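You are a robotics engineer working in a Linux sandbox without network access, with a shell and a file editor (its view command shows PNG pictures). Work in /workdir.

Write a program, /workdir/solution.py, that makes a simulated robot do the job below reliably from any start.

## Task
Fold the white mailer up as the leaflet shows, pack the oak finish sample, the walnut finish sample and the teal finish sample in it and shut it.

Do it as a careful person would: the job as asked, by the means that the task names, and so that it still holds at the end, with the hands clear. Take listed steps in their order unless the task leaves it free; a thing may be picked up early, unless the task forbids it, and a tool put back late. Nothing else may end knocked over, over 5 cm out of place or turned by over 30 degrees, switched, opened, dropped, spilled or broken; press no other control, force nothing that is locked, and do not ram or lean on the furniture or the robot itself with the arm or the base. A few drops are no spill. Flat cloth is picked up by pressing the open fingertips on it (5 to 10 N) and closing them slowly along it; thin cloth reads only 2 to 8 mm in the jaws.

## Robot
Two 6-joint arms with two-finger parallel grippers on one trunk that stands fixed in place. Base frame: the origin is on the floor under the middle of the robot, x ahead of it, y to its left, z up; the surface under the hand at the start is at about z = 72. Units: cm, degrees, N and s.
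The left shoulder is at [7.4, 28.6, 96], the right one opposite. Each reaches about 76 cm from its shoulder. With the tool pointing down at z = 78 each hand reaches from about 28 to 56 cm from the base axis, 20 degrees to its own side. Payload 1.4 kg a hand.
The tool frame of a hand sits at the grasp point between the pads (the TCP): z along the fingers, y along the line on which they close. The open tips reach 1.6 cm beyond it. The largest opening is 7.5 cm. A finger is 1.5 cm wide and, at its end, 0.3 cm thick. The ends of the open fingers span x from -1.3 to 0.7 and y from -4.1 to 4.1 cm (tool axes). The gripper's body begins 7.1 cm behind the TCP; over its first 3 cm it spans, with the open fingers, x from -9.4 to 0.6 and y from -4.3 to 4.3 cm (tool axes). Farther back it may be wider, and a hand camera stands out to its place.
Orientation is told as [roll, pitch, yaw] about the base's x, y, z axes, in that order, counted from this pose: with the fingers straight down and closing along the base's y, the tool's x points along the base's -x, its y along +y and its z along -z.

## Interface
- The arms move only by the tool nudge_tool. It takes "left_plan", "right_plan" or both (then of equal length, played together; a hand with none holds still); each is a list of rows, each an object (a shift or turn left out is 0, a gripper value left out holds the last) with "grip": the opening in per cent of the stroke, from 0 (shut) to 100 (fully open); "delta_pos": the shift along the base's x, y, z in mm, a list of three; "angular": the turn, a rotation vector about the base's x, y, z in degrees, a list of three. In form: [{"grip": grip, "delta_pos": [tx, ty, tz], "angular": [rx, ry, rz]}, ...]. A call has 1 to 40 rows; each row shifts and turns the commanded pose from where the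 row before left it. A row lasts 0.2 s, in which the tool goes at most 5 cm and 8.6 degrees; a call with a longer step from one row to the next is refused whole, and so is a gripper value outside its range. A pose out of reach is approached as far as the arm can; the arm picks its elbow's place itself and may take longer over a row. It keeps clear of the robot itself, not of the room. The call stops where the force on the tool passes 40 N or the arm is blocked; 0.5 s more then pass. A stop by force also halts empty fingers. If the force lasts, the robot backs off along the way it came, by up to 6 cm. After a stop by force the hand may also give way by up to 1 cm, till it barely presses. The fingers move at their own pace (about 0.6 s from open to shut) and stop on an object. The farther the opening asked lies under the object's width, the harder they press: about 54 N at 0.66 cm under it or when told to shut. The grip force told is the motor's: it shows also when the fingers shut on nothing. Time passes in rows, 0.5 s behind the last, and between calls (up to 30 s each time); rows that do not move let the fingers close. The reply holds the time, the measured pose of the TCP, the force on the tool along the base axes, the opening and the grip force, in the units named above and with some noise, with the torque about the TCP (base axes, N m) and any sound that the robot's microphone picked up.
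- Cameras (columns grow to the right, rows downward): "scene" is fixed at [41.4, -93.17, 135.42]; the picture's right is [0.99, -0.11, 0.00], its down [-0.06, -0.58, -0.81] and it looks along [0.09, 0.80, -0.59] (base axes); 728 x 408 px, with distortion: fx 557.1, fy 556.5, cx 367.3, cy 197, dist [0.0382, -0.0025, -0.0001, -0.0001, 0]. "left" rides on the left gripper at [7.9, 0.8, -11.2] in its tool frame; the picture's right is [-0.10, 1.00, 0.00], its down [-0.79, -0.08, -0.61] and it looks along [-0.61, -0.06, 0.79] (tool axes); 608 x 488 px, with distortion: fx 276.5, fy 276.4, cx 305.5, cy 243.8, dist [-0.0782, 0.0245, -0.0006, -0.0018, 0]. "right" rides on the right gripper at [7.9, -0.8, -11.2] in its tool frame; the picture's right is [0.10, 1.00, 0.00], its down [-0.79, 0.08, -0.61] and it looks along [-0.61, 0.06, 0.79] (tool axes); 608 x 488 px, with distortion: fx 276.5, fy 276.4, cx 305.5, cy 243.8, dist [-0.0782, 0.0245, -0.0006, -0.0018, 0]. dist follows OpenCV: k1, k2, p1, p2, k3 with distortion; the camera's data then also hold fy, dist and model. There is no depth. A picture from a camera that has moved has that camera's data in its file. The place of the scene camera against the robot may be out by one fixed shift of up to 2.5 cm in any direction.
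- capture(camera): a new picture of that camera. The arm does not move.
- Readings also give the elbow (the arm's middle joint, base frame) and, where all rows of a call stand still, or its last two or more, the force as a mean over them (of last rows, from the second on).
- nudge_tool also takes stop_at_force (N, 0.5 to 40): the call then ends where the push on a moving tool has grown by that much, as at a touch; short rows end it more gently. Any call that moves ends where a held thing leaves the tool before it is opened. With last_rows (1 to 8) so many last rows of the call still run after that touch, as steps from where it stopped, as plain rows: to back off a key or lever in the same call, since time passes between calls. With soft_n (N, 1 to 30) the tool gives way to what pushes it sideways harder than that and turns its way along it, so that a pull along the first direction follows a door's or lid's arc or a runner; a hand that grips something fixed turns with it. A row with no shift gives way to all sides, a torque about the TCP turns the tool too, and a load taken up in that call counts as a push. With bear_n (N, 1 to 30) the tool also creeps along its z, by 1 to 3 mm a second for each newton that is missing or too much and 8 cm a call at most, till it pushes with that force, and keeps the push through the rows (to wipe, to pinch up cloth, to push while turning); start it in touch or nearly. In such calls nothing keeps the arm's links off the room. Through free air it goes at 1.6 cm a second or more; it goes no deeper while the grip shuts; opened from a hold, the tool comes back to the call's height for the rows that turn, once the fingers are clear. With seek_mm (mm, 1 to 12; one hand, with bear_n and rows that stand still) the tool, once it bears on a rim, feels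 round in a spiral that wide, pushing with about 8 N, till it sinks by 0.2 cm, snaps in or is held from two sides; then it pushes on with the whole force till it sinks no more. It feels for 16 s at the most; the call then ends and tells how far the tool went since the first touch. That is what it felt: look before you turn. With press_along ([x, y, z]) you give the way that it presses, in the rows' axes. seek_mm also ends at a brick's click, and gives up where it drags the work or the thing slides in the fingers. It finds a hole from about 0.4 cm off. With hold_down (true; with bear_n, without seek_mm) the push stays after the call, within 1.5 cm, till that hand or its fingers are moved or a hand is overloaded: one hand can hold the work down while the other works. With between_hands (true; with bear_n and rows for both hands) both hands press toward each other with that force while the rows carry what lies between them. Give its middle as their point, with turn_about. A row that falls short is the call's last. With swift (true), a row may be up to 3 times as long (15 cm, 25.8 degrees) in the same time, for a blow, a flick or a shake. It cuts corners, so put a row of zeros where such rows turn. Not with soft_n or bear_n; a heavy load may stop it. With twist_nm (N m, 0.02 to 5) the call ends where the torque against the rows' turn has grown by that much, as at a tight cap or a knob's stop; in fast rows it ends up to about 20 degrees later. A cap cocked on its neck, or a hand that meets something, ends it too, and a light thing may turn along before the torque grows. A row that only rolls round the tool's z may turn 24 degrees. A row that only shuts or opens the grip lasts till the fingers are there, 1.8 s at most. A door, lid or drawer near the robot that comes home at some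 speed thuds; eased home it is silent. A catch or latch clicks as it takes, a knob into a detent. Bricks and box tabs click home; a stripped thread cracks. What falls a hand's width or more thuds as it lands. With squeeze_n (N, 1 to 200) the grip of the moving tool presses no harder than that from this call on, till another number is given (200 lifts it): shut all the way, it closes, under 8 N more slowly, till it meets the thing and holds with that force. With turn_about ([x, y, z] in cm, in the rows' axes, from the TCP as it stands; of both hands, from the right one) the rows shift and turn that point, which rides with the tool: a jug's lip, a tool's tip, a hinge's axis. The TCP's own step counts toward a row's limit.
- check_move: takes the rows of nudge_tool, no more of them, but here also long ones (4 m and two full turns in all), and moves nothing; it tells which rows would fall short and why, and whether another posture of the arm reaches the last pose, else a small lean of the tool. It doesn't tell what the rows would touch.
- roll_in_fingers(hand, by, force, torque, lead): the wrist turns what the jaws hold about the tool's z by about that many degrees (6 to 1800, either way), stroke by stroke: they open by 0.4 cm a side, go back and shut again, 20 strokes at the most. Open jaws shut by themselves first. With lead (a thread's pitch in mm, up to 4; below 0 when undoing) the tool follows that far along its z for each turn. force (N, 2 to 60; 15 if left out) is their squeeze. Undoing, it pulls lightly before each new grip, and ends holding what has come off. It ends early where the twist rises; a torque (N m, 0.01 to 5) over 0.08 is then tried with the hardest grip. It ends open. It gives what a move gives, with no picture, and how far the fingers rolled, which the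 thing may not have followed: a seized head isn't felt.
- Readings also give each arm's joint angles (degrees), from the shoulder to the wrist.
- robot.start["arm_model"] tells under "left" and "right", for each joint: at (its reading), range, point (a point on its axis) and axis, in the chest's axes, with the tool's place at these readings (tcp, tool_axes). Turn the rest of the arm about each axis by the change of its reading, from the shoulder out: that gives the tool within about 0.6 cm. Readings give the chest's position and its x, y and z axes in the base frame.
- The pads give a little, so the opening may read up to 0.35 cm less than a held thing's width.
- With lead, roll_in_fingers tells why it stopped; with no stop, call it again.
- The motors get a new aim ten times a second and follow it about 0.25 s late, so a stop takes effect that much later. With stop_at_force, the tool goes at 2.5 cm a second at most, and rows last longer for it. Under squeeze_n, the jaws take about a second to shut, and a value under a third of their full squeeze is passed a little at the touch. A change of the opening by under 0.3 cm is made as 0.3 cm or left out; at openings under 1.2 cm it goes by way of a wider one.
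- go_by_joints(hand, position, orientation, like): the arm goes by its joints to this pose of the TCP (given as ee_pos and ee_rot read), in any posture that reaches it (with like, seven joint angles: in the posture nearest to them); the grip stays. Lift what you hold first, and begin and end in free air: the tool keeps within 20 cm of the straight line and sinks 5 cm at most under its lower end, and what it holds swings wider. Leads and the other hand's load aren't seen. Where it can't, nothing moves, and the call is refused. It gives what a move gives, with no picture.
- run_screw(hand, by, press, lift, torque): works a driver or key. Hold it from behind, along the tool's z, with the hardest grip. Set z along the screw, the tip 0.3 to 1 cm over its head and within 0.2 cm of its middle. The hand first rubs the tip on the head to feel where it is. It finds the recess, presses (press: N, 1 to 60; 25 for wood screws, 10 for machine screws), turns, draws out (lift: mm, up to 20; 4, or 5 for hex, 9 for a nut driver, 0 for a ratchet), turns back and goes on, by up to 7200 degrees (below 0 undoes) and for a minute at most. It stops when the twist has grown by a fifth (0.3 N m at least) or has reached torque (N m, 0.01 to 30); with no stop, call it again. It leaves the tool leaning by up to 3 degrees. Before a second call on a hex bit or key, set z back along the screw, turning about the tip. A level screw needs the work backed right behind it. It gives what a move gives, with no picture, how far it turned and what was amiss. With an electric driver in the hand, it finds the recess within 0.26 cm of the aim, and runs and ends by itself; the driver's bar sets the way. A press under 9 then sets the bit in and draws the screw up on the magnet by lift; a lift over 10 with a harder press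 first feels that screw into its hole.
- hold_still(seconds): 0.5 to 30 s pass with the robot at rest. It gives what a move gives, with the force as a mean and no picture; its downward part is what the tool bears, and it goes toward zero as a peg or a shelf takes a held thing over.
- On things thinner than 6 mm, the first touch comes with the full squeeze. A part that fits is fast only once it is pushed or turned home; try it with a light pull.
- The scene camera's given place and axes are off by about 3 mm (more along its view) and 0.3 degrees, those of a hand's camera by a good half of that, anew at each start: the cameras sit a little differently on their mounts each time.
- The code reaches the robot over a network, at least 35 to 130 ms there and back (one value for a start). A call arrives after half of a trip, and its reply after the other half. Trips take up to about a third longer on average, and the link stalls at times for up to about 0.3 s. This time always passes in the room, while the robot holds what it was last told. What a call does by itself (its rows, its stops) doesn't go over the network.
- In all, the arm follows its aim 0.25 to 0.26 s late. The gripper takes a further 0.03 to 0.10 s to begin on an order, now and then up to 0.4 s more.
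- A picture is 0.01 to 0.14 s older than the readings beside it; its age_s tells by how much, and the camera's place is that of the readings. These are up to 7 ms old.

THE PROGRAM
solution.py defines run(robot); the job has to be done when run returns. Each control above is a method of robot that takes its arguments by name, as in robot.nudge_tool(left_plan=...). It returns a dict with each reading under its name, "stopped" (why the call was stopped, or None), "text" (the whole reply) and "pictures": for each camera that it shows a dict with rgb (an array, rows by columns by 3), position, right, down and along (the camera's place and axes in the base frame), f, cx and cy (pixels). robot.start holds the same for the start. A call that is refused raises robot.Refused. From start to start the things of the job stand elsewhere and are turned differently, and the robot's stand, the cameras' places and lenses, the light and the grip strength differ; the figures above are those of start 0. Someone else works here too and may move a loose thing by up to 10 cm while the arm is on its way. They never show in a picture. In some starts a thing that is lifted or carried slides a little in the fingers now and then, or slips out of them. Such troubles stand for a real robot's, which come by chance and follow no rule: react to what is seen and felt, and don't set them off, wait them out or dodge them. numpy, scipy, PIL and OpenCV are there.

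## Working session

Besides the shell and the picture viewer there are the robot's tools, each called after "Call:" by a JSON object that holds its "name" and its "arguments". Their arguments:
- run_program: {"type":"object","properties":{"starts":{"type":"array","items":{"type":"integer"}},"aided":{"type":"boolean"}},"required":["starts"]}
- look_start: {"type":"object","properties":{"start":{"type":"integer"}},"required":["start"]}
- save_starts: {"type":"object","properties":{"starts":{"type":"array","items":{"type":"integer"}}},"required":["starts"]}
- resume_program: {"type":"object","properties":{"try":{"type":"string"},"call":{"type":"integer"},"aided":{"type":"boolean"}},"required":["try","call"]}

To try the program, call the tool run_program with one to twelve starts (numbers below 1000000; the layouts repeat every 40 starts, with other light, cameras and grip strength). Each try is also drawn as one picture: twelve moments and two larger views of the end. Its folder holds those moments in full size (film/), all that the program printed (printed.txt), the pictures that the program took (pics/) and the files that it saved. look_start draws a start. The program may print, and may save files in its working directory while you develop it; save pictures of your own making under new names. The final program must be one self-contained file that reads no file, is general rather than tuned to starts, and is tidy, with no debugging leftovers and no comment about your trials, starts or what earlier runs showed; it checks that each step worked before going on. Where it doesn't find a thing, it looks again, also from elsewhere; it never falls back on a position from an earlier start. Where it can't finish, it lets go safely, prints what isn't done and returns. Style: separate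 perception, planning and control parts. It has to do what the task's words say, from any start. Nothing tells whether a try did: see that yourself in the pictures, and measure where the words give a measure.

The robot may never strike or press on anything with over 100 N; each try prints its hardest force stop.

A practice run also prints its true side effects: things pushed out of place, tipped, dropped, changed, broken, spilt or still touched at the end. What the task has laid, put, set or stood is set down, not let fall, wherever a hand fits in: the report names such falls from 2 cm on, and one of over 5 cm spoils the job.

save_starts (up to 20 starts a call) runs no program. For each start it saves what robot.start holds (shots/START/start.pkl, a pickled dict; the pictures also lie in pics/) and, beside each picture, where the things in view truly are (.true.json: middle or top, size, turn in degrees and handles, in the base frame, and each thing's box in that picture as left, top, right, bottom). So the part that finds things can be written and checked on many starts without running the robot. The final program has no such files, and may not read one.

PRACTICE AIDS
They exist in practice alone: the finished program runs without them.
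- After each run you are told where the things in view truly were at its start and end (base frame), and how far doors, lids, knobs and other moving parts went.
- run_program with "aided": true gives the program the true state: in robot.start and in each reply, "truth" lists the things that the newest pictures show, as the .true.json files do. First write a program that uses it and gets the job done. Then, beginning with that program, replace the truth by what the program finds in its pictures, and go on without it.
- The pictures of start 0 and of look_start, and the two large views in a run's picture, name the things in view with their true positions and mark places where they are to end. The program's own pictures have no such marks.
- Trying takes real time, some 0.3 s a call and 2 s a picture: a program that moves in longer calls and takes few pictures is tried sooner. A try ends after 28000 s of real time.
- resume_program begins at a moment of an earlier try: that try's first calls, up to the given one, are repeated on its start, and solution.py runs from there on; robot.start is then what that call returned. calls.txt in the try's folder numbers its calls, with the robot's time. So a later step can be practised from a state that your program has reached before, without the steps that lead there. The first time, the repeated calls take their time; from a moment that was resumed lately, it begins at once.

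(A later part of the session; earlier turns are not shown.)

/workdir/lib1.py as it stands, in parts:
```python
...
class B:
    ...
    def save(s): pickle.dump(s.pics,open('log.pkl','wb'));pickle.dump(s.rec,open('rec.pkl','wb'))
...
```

Call:
{"name": "run_program", "arguments": {"starts": [90,91,92,93,94,95], "aided": false}}

```text
start 90: the program ran to its end; ended at 651 s after 350 calls; force stops 0; side effects: none; picture: runs/096_start90/film.png
truly, at the start (base frame, cm): white mailer middle [38.2, 2.1, 72.1], turned -117.0 degrees; oak finish sample middle [36.5, -31.7, 74.2], turned -69.0 degrees; white mailer inside top [38.6, 1.9, 72.3], turned -117.0 degrees; walnut finish sample middle [44.9, -28.5, 74.2], turned -69.0 degrees; teal finish sample middle [53.3, -25.4, 74.2], turned -69.0 degrees; white mailer front wall middle [30.3, 6.1, 72.1], turned to 0.0 degrees (shut 90.0, open 0.0); white mailer right front ear middle [25.0, -4.6, 72.1], turned to -0.0 degrees (shut 90.0, open 0.0); white mailer right outer wall middle [32.3, -9.6, 72.1], turned to -0.0 degrees (shut 90.0, open 0.0); white mailer right inner wall middle [29.1, -15.9, 72.1], turned to 0.0 degrees (shut 90.0, open 0.0); white mailer right wall top middle [30.7, -12.8, 72.1], turned to 0.0 degrees (shut 90.0, open 0.0); white mailer left front ear middle [35.8, 16.8, 72.1], turned to -0.0 degrees (shut 90.0, open 0.0); sample board middle [44.9, -28.5, 72.7], turned -69.0 degrees; white mailer right back ear middle [40.6, -12.6, 72.1], turned to 0.0 degrees (shut 90.0, open 0.0); white mailer back wall middle [46.2, -1.9, 72.1], turned to -0.0 degrees (shut 90.0, open 0.0); white mailer left outer wall middle [44.2, 13.8, 72.1], turned to -0.0 degrees (shut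 90.0, open 0.0); white mailer right lid wing middle [49.0, -15.8, 72.1], turned to 0.0 degrees (shut 90.0, open 0.0)
truly, at the end (base frame, cm): white mailer middle [41.9, 6.1, 72.1], turned -90.0 degrees; oak finish sample middle [41.9, 5.1, 73.1], turned 1.0 degrees; white mailer inside top [42.3, 6.1, 72.3], turned -90.0 degrees; walnut finish sample middle [42.0, 5.2, 74.7], turned 1.0 degrees; teal finish sample middle [41.8, 5.1, 76.3], turned 1.0 degrees; white mailer left wall top middle [41.8, 15.6, 78.7], turned to 81.7 degrees (shut 90.0, open 0.0); white mailer right wall top middle [41.9, -3.4, 78.7], turned to 88.9 degrees (shut 90.0, open 0.0); white mailer left lid wing middle [41.9, 14.8, 76.0], turned to 89.1 degrees (shut 90.0, open 0.0); white mailer left inner wall middle [41.8, 15.2, 75.6], turned to 97.6 degrees (shut 90.0, open 0.0); white mailer right lid wing middle [42.0, -2.3, 76.0], turned to 98.6 degrees (shut 90.0, open 0.0); white mailer left outer wall middle [41.8, 15.9, 75.4], turned to 89.6 degrees (shut 90.0, open 0.0); white mailer right outer wall middle [41.9, -3.8, 75.4], turned to 89.6 degrees (shut 90.0, open 0.0); white mailer right inner wall middle [41.9, -3.1, 75.5], turned to 90.5 degrees (shut 90.0, open 0.0); white mailer lid middle [41.9, 6.1, 78.4], turned to 91.2 degrees (shut 90.0, open 0.0); white mailer right back ear middle [45.0, -3.4, 75.2], turned to 89.5 degrees (shut 90.0, open 0.0); white mailer front wall middle [36.2, 6.0, 75.4], turned to 89.2 degrees (shut 90.0, open 0.0)
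truly, parts that move: white mailer front wall turns from 90 (shut) to 0 (open) degrees: 0 at the start, 0 to 135.5 on the way, 89.2 at the end; white mailer right front ear turns from 90 (shut) to 0 (open) degrees: -0 at the start, -2 to 150.2 on the way, 89.5 at the end; white mailer right outer wall turns from 90 (shut) to 0 (open) degrees: -0 at the start, -0.2 to 90.4 on the way, 89.6 at the end; white mailer right inner wall turns from 90 (shut) to 0 (open) degrees: 0 at the start, 0 to 110.8 on the way, 90.5 at the end; white mailer right wall top turns from 90 (shut) to 0 (open) degrees: 0 at the start, 0 to 98.1 on the way, 88.9 at the end; white mailer left front ear turns from 90 (shut) to 0 (open) degrees: -0 at the start, -2 to 150.6 on the way, 89.5 at the end; white mailer right back ear turns from 90 (shut) to 0 (open) degrees: 0 at the start, -51.3 to 162.1 on the way, 89.5 at the end; white mailer back wall turns from 90 (shut) to 0 (open) degrees: -0 at the start, -0 to 154 on the way, 91.2 at the end
The mailer is folded, packed and shut.

start 91: the program ran to its end; ended at 717 s after 424 calls; force stops 0; side effects: none; picture: runs/096_start91/film.png
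truly, at the start (base frame, cm): white mailer middle [28.0, 16.7, 72.1], turned -123.0 degrees; oak finish sample middle [40.8, -14.6, 74.2], turned 85.0 degrees; white mailer inside top [28.3, 16.5, 72.3], turned -123.0 degrees; walnut finish sample middle [31.9, -13.8, 74.2], turned 85.0 degrees; teal finish sample middle [22.9, -13.1, 74.2], turned 85.0 degrees; sample board middle [31.9, -13.8, 72.7], turned 85.0 degrees; white mailer back wall middle [35.4, 11.8, 72.1], turned to -0.0 degrees (shut 90.0, open 0.0); white mailer left back ear middle [41.9, 21.9, 72.1], turned to 0.0 degrees (shut 90.0, open 0.0); white mailer lid middle [42.7, 7.0, 72.1], turned to -0.0 degrees (shut 90.0, open 0.0); white mailer right lid wing middle [36.6, -2.3, 72.1], turned to 0.0 degrees (shut 90.0, open 0.0); white mailer left lid wing middle [48.8, 16.2, 72.1], turned to 0.0 degrees (shut 90.0, open 0.0); white mailer left outer wall middle [35.2, 27.6, 72.1], turned to -0.0 degrees (shut 90.0, open 0.0); white mailer right back ear middle [28.7, 1.9, 72.1], turned to 0.0 degrees (shut 90.0, open 0.0); white mailer left wall top middle [37.2, 30.6, 72.1], turned to 0.0 degrees (shut 90.0, open 0.0); white mailer front wall middle [20.6, 21.6, 72.1], turned to 0.0 degrees (shut 90.0, open 0.0); white mailer right outer wall middle [20.8, 5.8, 72.1], turned to -0.0 degrees (shut 90.0, open 0.0)
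truly, at the end (base frame, cm): white mailer middle [40.4, 6.9, 72.1], turned -91.0 degrees; oak finish sample middle [40.5, 5.9, 73.1], turned -1.0 degrees; white mailer inside top [40.8, 6.9, 72.3], turned -91.0 degrees; walnut finish sample middle [40.7, 6.0, 74.7], turned -1.0 degrees; teal finish sample middle [40.5, 6.0, 76.3], turned -1.0 degrees; white mailer left wall top middle [40.6, 16.5, 78.7], turned to 84.1 degrees (shut 90.0, open 0.0); white mailer right wall top middle [40.2, -2.6, 78.7], turned to 81.1 degrees (shut 90.0, open 0.0); white mailer left lid wing middle [40.7, 15.6, 76.0], turned to 92.1 degrees (shut 90.0, open 0.0); white mailer left outer wall middle [40.6, 16.8, 75.4], turned to 89.6 degrees (shut 90.0, open 0.0); white mailer left inner wall middle [40.6, 16.1, 75.5], turned to 95.2 degrees (shut 90.0, open 0.0); white mailer right lid wing middle [40.4, -1.6, 76.0], turned to 94.0 degrees (shut 90.0, open 0.0); white mailer right inner wall middle [40.2, -2.2, 75.6], turned to 98.1 degrees (shut 90.0, open 0.0); white mailer right outer wall middle [40.2, -2.9, 75.4], turned to 89.6 degrees (shut 90.0, open 0.0); white mailer lid middle [40.4, 6.9, 78.4], turned to 91.2 degrees (shut 90.0, open 0.0); white mailer right back ear middle [43.3, -2.6, 75.2], turned to 89.5 degrees (shut 90.0, open 0.0); white mailer front wall middle [34.7, 7.1, 75.4], turned to 89.2 degrees (shut 90.0, open 0.0)
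truly, parts that move: white mailer back wall turns from 90 (shut) to 0 (open) degrees: -0 at the start, -0 to 155.4 on the way, 91.2 at the end; white mailer left back ear turns from 90 (shut) to 0 (open) degrees: 0 at the start, -56 to 151.2 on the way, 89.5 at the end; white mailer lid turns from 90 (shut) to 0 (open) degrees: -0 at the start, -4.9 to 91.3 on the way, 91.2 at the end; white mailer right lid wing turns from 90 (shut) to 0 (open) degrees: 0 at the start, 0 to 158.5 on the way, 94 at the end; white mailer left lid wing turns from 90 (shut) to 0 (open) degrees: 0 at the start, 0 to 156.8 on the way, 92.1 at the end; white mailer left outer wall turns from 90 (shut) to 0 (open) degrees: -0 at the start, -0.5 to 90.4 on the way, 89.6 at the end; white mailer right back ear turns from 90 (shut) to 0 (open) degrees: 0 at the start, -56 to 154.6 on the way, 89.5 at the end; white mailer left wall top turns from 90 (shut) to 0 (open) degrees: 0 at the start, 0 to 98.3 on the way, 84.1 at the end
Setback in trying to pack the oak sample: the oak sample slipped out of the fingers.
The mailer is folded, packed and shut.

start 92: the program ran to its end; ended at 648 s after 361 calls; force stops 0; side effects: none; picture: runs/096_start92/film.png
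truly, at the start (base frame, cm): white mailer middle [43.7, 15.6, 72.1], turned -92.0 degrees; oak finish sample middle [38.0, -17.5, 74.2], turned -83.0 degrees; white mailer inside top [44.1, 15.6, 72.3], turned -92.0 degrees; walnut finish sample middle [46.9, -16.5, 74.2], turned -83.0 degrees; teal finish sample middle [55.8, -15.5, 74.2], turned -83.0 degrees; white shop rag middle [20.0, -57.0, 90.3], its own corners [[12.8, -64.1, 90.1], [13.4, -64.2, 90.3], [13.5, -63.9, 90.4], [13.1, -63.4, 90.6]], 27% lying open; lipping strip middle [45.0, -60.0, 90.9], turned 90.0 degrees; white mailer front wall middle [34.8, 16.0, 72.1], turned to 0.0 degrees (shut 90.0, open 0.0); white mailer right front ear middle [34.4, 4.0, 72.1], turned to -0.0 degrees (shut 90.0, open 0.0); white mailer left front ear middle [35.4, 28.0, 72.1], turned to -0.0 degrees (shut 90.0, open 0.0); white mailer right outer wall middle [43.1, 2.5, 72.1], turned to -0.0 degrees (shut 90.0, open 0.0); white mailer left outer wall middle [44.2, 28.7, 72.1], turned to -0.0 degrees (shut 90.0, open 0.0); white mailer right wall top middle [43.0, -1.0, 72.1], turned to 0.0 degrees (shut 90.0, open 0.0); white mailer left wall top middle [44.4, 32.3, 72.1], turned to 0.0 degrees (shut 90.0, open 0.0); white mailer back wall middle [52.6, 15.3, 72.1], turned to -0.0 degrees (shut 90.0, open 0.0); white mailer right inner wall middle [42.9, -4.6, 72.1], turned to 0.0 degrees (shut 90.0, open 0.0)
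truly, at the end (base frame, cm): white mailer middle [41.3, 5.9, 72.1], turned -87.0 degrees; oak finish sample middle [41.9, 5.3, 73.1], turned -176.0 degrees; white mailer inside top [41.7, 5.9, 72.3], turned -87.0 degrees; walnut finish sample middle [41.7, 5.1, 74.7], turned -176.0 degrees; teal finish sample middle [41.8, 5.0, 76.3], turned -176.0 degrees; white mailer left wall top middle [40.7, 15.4, 78.7], turned to 84.7 degrees (shut 90.0, open 0.0); white mailer right wall top middle [41.8, -3.6, 78.7], turned to 88.9 degrees (shut 90.0, open 0.0); white mailer left lid wing middle [40.9, 14.3, 76.0], turned to 95.2 degrees (shut 90.0, open 0.0); white mailer left outer wall middle [40.7, 15.7, 75.4], turned to 89.6 degrees (shut 90.0, open 0.0); white mailer right lid wing middle [41.9, -2.6, 76.0], turned to 95.3 degrees (shut 90.0, open 0.0); white mailer left inner wall middle [40.8, 15.0, 75.5], turned to 94.7 degrees (shut 90.0, open 0.0); white mailer right outer wall middle [41.8, -4.0, 75.4], turned to 89.6 degrees (shut 90.0, open 0.0); white mailer right inner wall middle [41.8, -3.3, 75.5], turned to 90.5 degrees (shut 90.0, open 0.0); white mailer lid middle [41.3, 5.9, 78.4], turned to 91.2 degrees (shut 90.0, open 0.0); white mailer right back ear middle [44.9, -3.5, 75.2], turned to 89.5 degrees (shut 90.0, open 0.0); white mailer front wall middle [35.6, 5.5, 75.4], turned to 89.2 degrees (shut 90.0, open 0.0)
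truly, parts that move: white mailer front wall turns from 90 (shut) to 0 (open) degrees: 0 at the start, -0.1 to 129 on the way, 89.2 at the end; white mailer right front ear turns from 90 (shut) to 0 (open) degrees: -0 at the start, -0 to 149.6 on the way, 89.5 at the end; white mailer left front ear turns from 90 (shut) to 0 (open) degrees: -0 at the start, -0 to 152.1 on the way, 89.5 at the end; white mailer right outer wall turns from 90 (shut) to 0 (open) degrees: -0 at the start, -0.2 to 90.4 on the way, 89.6 at the end; white mailer left outer wall turns from 90 (shut) to 0 (open) degrees: -0 at the start, -0 to 90.4 on the way, 89.6 at the end; white mailer right wall top turns from 90 (shut) to 0 (open) degrees: 0 at the start, 0 to 98.2 on the way, 88.9 at the end; white mailer left wall top turns from 90 (shut) to 0 (open) degrees: 0 at the start, 0 to 99.5 on the way, 84.7 at the end; white mailer back wall turns from 90 (shut) to 0 (open) degrees: -0 at the start, -0 to 155.5 on the way, 91.2 at the end
The mailer is folded, packed and shut.

start 93: the program ran to its end; ended at 620 s after 344 calls; force stops 0; side effects: none; picture: runs/096_start93/film.png
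truly, at the start (base frame, cm): white mailer middle [39.5, 10.1, 72.1], turned -109.0 degrees; oak finish sample middle [33.3, -23.6, 74.2], turned -79.0 degrees; white mailer inside top [39.9, 10.0, 72.3], turned -109.0 degrees; walnut finish sample middle [42.2, -21.9, 74.2], turned -79.0 degrees; teal finish sample middle [51.0, -20.2, 74.2], turned -79.0 degrees; white mailer front wall middle [31.1, 13.0, 72.1], turned to 0.0 degrees (shut 90.0, open 0.0); white mailer right front ear middle [27.3, 1.7, 72.1], turned to -0.0 degrees (shut 90.0, open 0.0); white mailer right inner wall middle [32.8, -9.0, 72.1], turned to 0.0 degrees (shut 90.0, open 0.0); white mailer right wall top middle [34.0, -5.6, 72.1], turned to 0.0 degrees (shut 90.0, open 0.0); sample board middle [42.2, -21.9, 72.7], turned -79.0 degrees; white mailer right outer wall middle [35.2, -2.2, 72.1], turned to -0.0 degrees (shut 90.0, open 0.0); white mailer left front ear middle [35.2, 24.3, 72.1], turned to -0.0 degrees (shut 90.0, open 0.0); white mailer right back ear middle [43.8, -4.1, 72.1], turned to 0.0 degrees (shut 90.0, open 0.0); white mailer back wall middle [47.9, 7.2, 72.1], turned to -0.0 degrees (shut 90.0, open 0.0); white mailer left outer wall middle [43.9, 22.5, 72.1], turned to -0.0 degrees (shut 90.0, open 0.0); white mailer left wall top middle [45.0, 25.9, 72.1], turned to 0.0 degrees (shut 90.0, open 0.0)
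truly, at the end (base frame, cm): white mailer middle [41.3, 6.6, 72.1], turned -93.0 degrees; oak finish sample middle [41.4, 5.5, 73.1], turned 177.0 degrees; white mailer inside top [41.7, 6.5, 72.3], turned -93.0 degrees; walnut finish sample middle [41.4, 5.6, 74.7], turned 177.0 degrees; teal finish sample middle [41.6, 5.6, 76.3], turned 177.0 degrees; white mailer left wall top middle [41.8, 16.1, 78.7], turned to 80.6 degrees (shut 90.0, open 0.0); white mailer right wall top middle [40.8, -2.9, 78.7], turned to 82.0 degrees (shut 90.0, open 0.0); white mailer left lid wing middle [41.9, 15.1, 76.0], turned to 93.5 degrees (shut 90.0, open 0.0); white mailer right lid wing middle [41.0, -1.9, 76.0], turned to 95.5 degrees (shut 90.0, open 0.0); white mailer left inner wall middle [41.8, 15.7, 75.6], turned to 98.7 degrees (shut 90.0, open 0.0); white mailer left outer wall middle [41.8, 16.4, 75.4], turned to 89.6 degrees (shut 90.0, open 0.0); white mailer right inner wall middle [40.8, -2.6, 75.5], turned to 97.3 degrees (shut 90.0, open 0.0); white mailer right outer wall middle [40.8, -3.3, 75.4], turned to 89.6 degrees (shut 90.0, open 0.0); white mailer lid middle [41.3, 6.6, 78.4], turned to 91.2 degrees (shut 90.0, open 0.0); white mailer right back ear middle [43.9, -3.1, 75.2], turned to 89.5 degrees (shut 90.0, open 0.0); white mailer front wall middle [35.6, 6.9, 75.4], turned to 89.2 degrees (shut 90.0, open 0.0)
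truly, parts that move: white mailer front wall turns from 90 (shut) to 0 (open) degrees: 0 at the start, 0 to 126.3 on the way, 89.2 at the end; white mailer right front ear turns from 90 (shut) to 0 (open) degrees: -0 at the start, -0 to 150.4 on the way, 89.5 at the end; white mailer right inner wall turns from 90 (shut) to 0 (open) degrees: 0 at the start, 0 to 100.2 on the way, 97.3 at the end; white mailer right wall top turns from 90 (shut) to 0 (open) degrees: 0 at the start, 0 to 98.2 on the way, 82 at the end; white mailer right outer wall turns from 90 (shut) to 0 (open) degrees: -0 at the start, -0.2 to 90.4 on the way, 89.6 at the end; white mailer left front ear turns from 90 (shut) to 0 (open) degrees: -0 at the start, -0 to 150.7 on the way, 89.5 at the end; white mailer right back ear turns from 90 (shut) to 0 (open) degrees: 0 at the start, -64.4 to 155.8 on the way, 89.5 at the end; white mailer back wall turns from 90 (shut) to 0 (open) degrees: -0 at the start, -0 to 158 on the way, 91.2 at the end
The mailer is folded, packed and shut.

start 94: the program ran to its end; ended at 174 s after 46 calls; force stops 0; side effects: none; picture: runs/096_start94/film.png
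truly, at the start (base frame, cm): white mailer middle [3.3, 52.1, 72.1], turned -70.0 degrees; oak finish sample middle [38.6, 32.9, 74.2], turned -159.0 degrees; white mailer inside top [3.7, 52.2, 72.3], turned -70.0 degrees; walnut finish sample middle [41.9, 24.5, 74.2], turned -159.0 degrees; teal finish sample middle [45.2, 16.2, 74.2], turned -159.0 degrees; white mailer right lid wing middle [23.8, 47.8, 72.1], turned to 0.0 degrees (shut 90.0, open 0.0); sample board middle [41.9, 24.5, 72.7], turned -159.0 degrees; white mailer right back ear middle [15.7, 43.9, 72.1], turned to 0.0 degrees (shut 90.0, open 0.0); white mailer tuck flap middle [27.7, 61.1, 72.1], turned to -0.0 degrees (shut 90.0, open 0.0); white mailer lid middle [19.9, 58.2, 72.1], turned to -0.0 degrees (shut 90.0, open 0.0); white mailer right inner wall middle [10.4, 33.1, 72.1], turned to 0.0 degrees (shut 90.0, open 0.0); white mailer right outer wall middle [7.9, 39.8, 72.1], turned to -0.0 degrees (shut 90.0, open 0.0); white mailer back wall middle [11.7, 55.2, 72.1], turned to -0.0 degrees (shut 90.0, open 0.0); white shop rag middle [47.4, -26.2, 90.3], its own corners [[47.3, -36.3, 90.1], [47.8, -35.9, 90.3], [47.6, -35.7, 90.4], [47.0, -35.6, 90.6]], 27% lying open; white mailer left lid wing middle [16.0, 68.6, 72.1], turned to 0.0 degrees (shut 90.0, open 0.0); white mailer right front ear middle [-0.7, 37.8, 72.1], turned to -0.0 degrees (shut 90.0, open 0.0)
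truly, at the end (base frame, cm): white mailer middle [3.3, 52.1, 72.1], turned -70.0 degrees; oak finish sample middle [38.6, 32.9, 74.2], turned -159.0 degrees; white mailer inside top [3.7, 52.2, 72.3], turned -70.0 degrees; walnut finish sample middle [41.9, 24.5, 74.2], turned -159.0 degrees; teal finish sample middle [45.2, 16.2, 74.2], turned -159.0 degrees; sample board middle [41.9, 24.5, 72.7], turned -159.0 degrees; white mailer tuck flap middle [27.7, 61.1, 72.1], turned to -0.0 degrees (shut 90.0, open 0.0); white mailer right lid wing middle [23.8, 47.8, 72.1], turned to 0.0 degrees (shut 90.0, open 0.0); white mailer lid middle [19.9, 58.2, 72.1], turned to -0.0 degrees (shut 90.0, open 0.0); white mailer left lid wing middle [16.0, 68.6, 72.1], turned to 0.0 degrees (shut 90.0, open 0.0); white mailer right back ear middle [15.7, 43.9, 72.1], turned to 0.0 degrees (shut 90.0, open 0.0); white mailer back wall middle [11.7, 55.2, 72.1], turned to -0.0 degrees (shut 90.0, open 0.0); mailer leaflet middle [72.1, 49.7, 85.3], turned -43.0 degrees; white mailer right outer wall middle [7.9, 39.8, 72.1], turned to -0.0 degrees (shut 90.0, open 0.0); white mailer left back ear middle [7.4, 66.4, 72.1], turned to 0.0 degrees (shut 90.0, open 0.0)
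truly, parts that move: white mailer right lid wing turns from 90 (shut) to 0 (open) degrees: 0 at the start, 0 to 0 on the way, 0 at the end; white mailer right back ear turns from 90 (shut) to 0 (open) degrees: 0 at the start, 0 to 0 on the way, 0 at the end; white mailer tuck flap turns from 90 (shut) to 0 (open) degrees: -0 at the start, -0 to -0 on the way, -0 at the end; white mailer lid turns from 90 (shut) to 0 (open) degrees: -0 at the start, -0 to -0 on the way, -0 at the end; white mailer right inner wall turns from 90 (shut) to 0 (open) degrees: 0 at the start, 0 to 0 on the way, 0 at the end; white mailer right outer wall turns from 90 (shut) to 0 (open) degrees: -0 at the start, -0 to -0 on the way, -0 at the end; white mailer back wall turns from 90 (shut) to 0 (open) degrees: -0 at the start, -0 to -0 on the way, -0 at the end; white mailer left lid wing turns from 90 (shut) to 0 (open) degrees: 0 at the start, 0 to 0 on the way, 0 at the end
Setback in trying to find the mailer and the samples: a pose was out of reach.
Setback in trying to find the mailer and the samples: the mailer was not found.
Setback in trying to find the mailer and the samples: the mailer was not found.
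Setback in trying to find the mailer and the samples: the mailer was not found.
Setback in trying to find the mailer and the samples: the mailer was not found.
Given up: the mailer was not found. Not done: find the mailer and the samples, fold the front and the back wall, lock the right wall, lock the left wall, fold the left wing, pack the oak sample, pack the walnut sample, pack the teal sample, fold the right wing and the tuck flap, shut the lid.

start 95: the program ran to its end; ended at 658 s after 358 calls; force stops 0; side effects: none; picture: runs/096_start95/film.png
truly, at the start (base frame, cm): white mailer middle [45.0, 8.2, 72.1], turned -75.0 degrees; oak finish sample middle [45.1, -27.5, 74.2], turned -80.0 degrees; white mailer inside top [45.4, 8.3, 72.3], turned -75.0 degrees; walnut finish sample middle [54.0, -26.0, 74.2], turned -80.0 degrees; teal finish sample middle [62.9, -24.5, 74.2], turned -80.0 degrees; white mailer front wall middle [36.4, 5.8, 72.1], turned to 0.0 degrees (shut 90.0, open 0.0); white mailer left front ear middle [33.4, 17.5, 72.1], turned to -0.0 degrees (shut 90.0, open 0.0); white mailer right front ear middle [39.7, -5.7, 72.1], turned to -0.0 degrees (shut 90.0, open 0.0); white mailer left outer wall middle [41.6, 20.8, 72.1], turned to -0.0 degrees (shut 90.0, open 0.0); white mailer right inner wall middle [50.3, -11.4, 72.1], turned to 0.0 degrees (shut 90.0, open 0.0); white mailer left wall top middle [40.7, 24.3, 72.1], turned to 0.0 degrees (shut 90.0, open 0.0); sample board middle [54.0, -26.0, 72.7], turned -80.0 degrees; white mailer right wall top middle [49.4, -8.0, 72.1], turned to 0.0 degrees (shut 90.0, open 0.0); white mailer left inner wall middle [39.7, 27.7, 72.1], turned to 0.0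 degrees (shut 90.0, open 0.0); white mailer right outer wall middle [48.4, -4.5, 72.1], turned to -0.0 degrees (shut 90.0, open 0.0); white mailer back wall middle [53.6, 10.5, 72.1], turned to -0.0 degrees (shut 90.0, open 0.0)
truly, at the end (base frame, cm): white mailer middle [40.8, 7.6, 72.1], turned -88.0 degrees; oak finish sample middle [40.8, 6.5, 73.1], turned -178.0 degrees; white mailer inside top [41.2, 7.6, 72.3], turned -88.0 degrees; walnut finish sample middle [40.8, 6.6, 74.7], turned -178.0 degrees; teal finish sample middle [41.0, 6.3, 76.3], turned -178.0 degrees; white mailer left wall top middle [40.5, 17.2, 78.7], turned to 89.0 degrees (shut 90.0, open 0.0); white mailer right wall top middle [41.1, -1.9, 78.7], turned to 81.4 degrees (shut 90.0, open 0.0); white mailer left lid wing middle [40.6, 16.1, 76.0], turned to 94.8 degrees (shut 90.0, open 0.0); white mailer left outer wall middle [40.5, 17.5, 75.4], turned to 89.6 degrees (shut 90.0, open 0.0); white mailer left inner wall middle [40.5, 16.8, 75.5], turned to 90.4 degrees (shut 90.0, open 0.0); white mailer right lid wing middle [41.2, -0.9, 76.0], turned to 94.8 degrees (shut 90.0, open 0.0); white mailer right inner wall middle [41.1, -1.5, 75.6], turned to 97.9 degrees (shut 90.0, open 0.0); white mailer right outer wall middle [41.2, -2.2, 75.4], turned to 89.6 degrees (shut 90.0, open 0.0); white mailer lid middle [40.8, 7.6, 78.4], turned to 91.3 degrees (shut 90.0, open 0.0); white mailer right back ear middle [44.2, -1.8, 75.2], turned to 89.5 degrees (shut 90.0, open 0.0); white mailer front wall middle [35.1, 7.4, 75.4], turned to 89.3 degrees (shut 90.0, open 0.0)
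truly, parts that move: white mailer front wall turns from 90 (shut) to 0 (open) degrees: 0 at the start, -0.1 to 126.7 on the way, 89.3 at the end; white mailer left front ear turns from 90 (shut) to 0 (open) degrees: -0 at the start, -0 to 151.4 on the way, 89.5 at the end; white mailer right front ear turns from 90 (shut) to 0 (open) degrees: -0 at the start, -0 to 150.3 on the way, 89.5 at the end; white mailer left outer wall turns from 90 (shut) to 0 (open) degrees: -0 at the start, -0.1 to 90.4 on the way, 89.6 at the end; white mailer right inner wall turns from 90 (shut) to 0 (open) degrees: 0 at the start, 0 to 104.4 on the way, 97.9 at the end; white mailer left wall top turns from 90 (shut) to 0 (open) degrees: 0 at the start, 0 to 98.4 on the way, 89 at the end; white mailer right wall top turns from 90 (shut) to 0 (open) degrees: 0 at the start, 0 to 98 on the way, 81.4 at the end; white mailer left inner wall turns from 90 (shut) to 0 (open) degrees: 0 at the start, 0 to 111.8 on the way, 90.4 at the end
The mailer is folded, packed and shut.
```

```bash
cd /workdir && rm -f z.png && python - <<'EOF'
import glob
from PIL import Image, ImageDraw
tiles=[]
for s in range(90,96):
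    im=Image.open(f'runs/096_start{s}/film.png').convert('RGB'); w,h=im.size
    t=im.crop((0,int(h*0.56),w,h)); t=t.resize((900,int(900*t.size[1]/w)))
    ImageDraw.Draw(t).text((4,4),f'start {s}',fill=(255,0,0)); tiles.append(t)
w,h=tiles[0].size
z=Image.new('RGB',(2*w,3*h))
for i,t in enumerate(tiles): z.paste(t,((i%2)*w,(i//2)*h))
z.save('z.png')
EOF
for s in 86 87 88 89; do echo "$s: $(tr '\n' ' ' < runs/095_start$s/printed.txt)"; done; grep -n -i "start [0-9]\|trial\|debug\|todo" solution.py | head
```

```text
86: The mailer is folded, packed and shut. 
87: The mailer is folded, packed and shut. 
88: Setback in trying to pack the walnut sample: the walnut sample slipped out of the fingers. The mailer is folded, packed and shut. 
89: The mailer is folded, packed and shut. 
```

View /workdir/z.png

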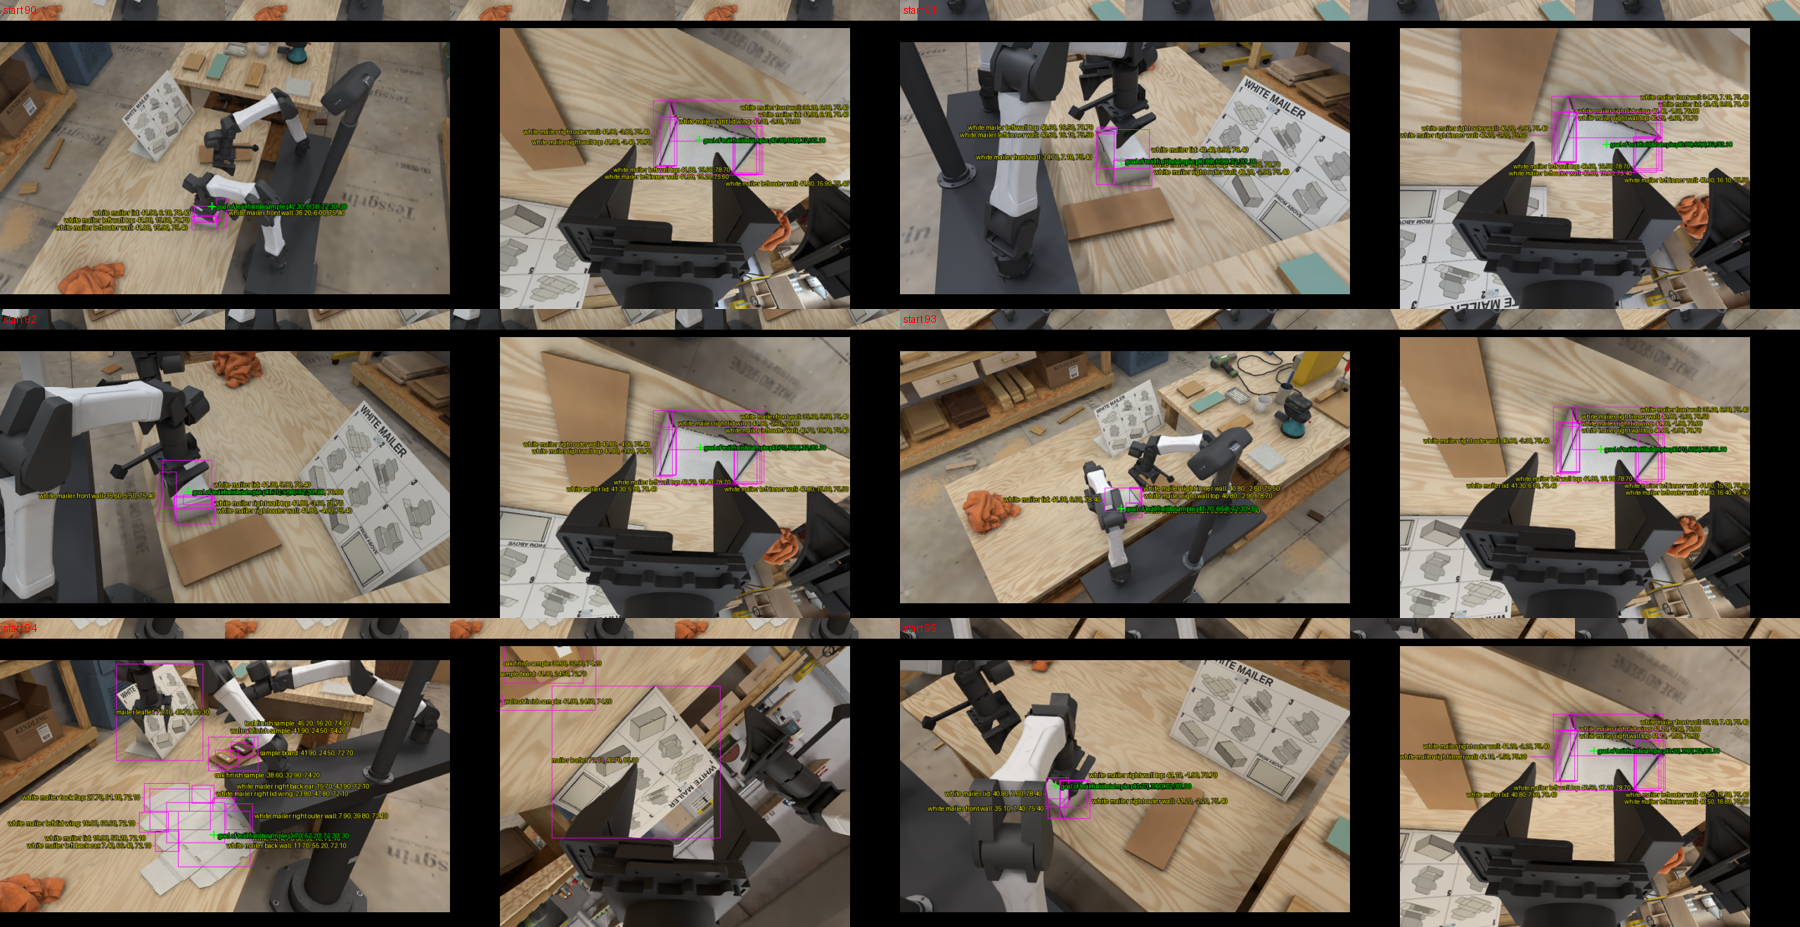

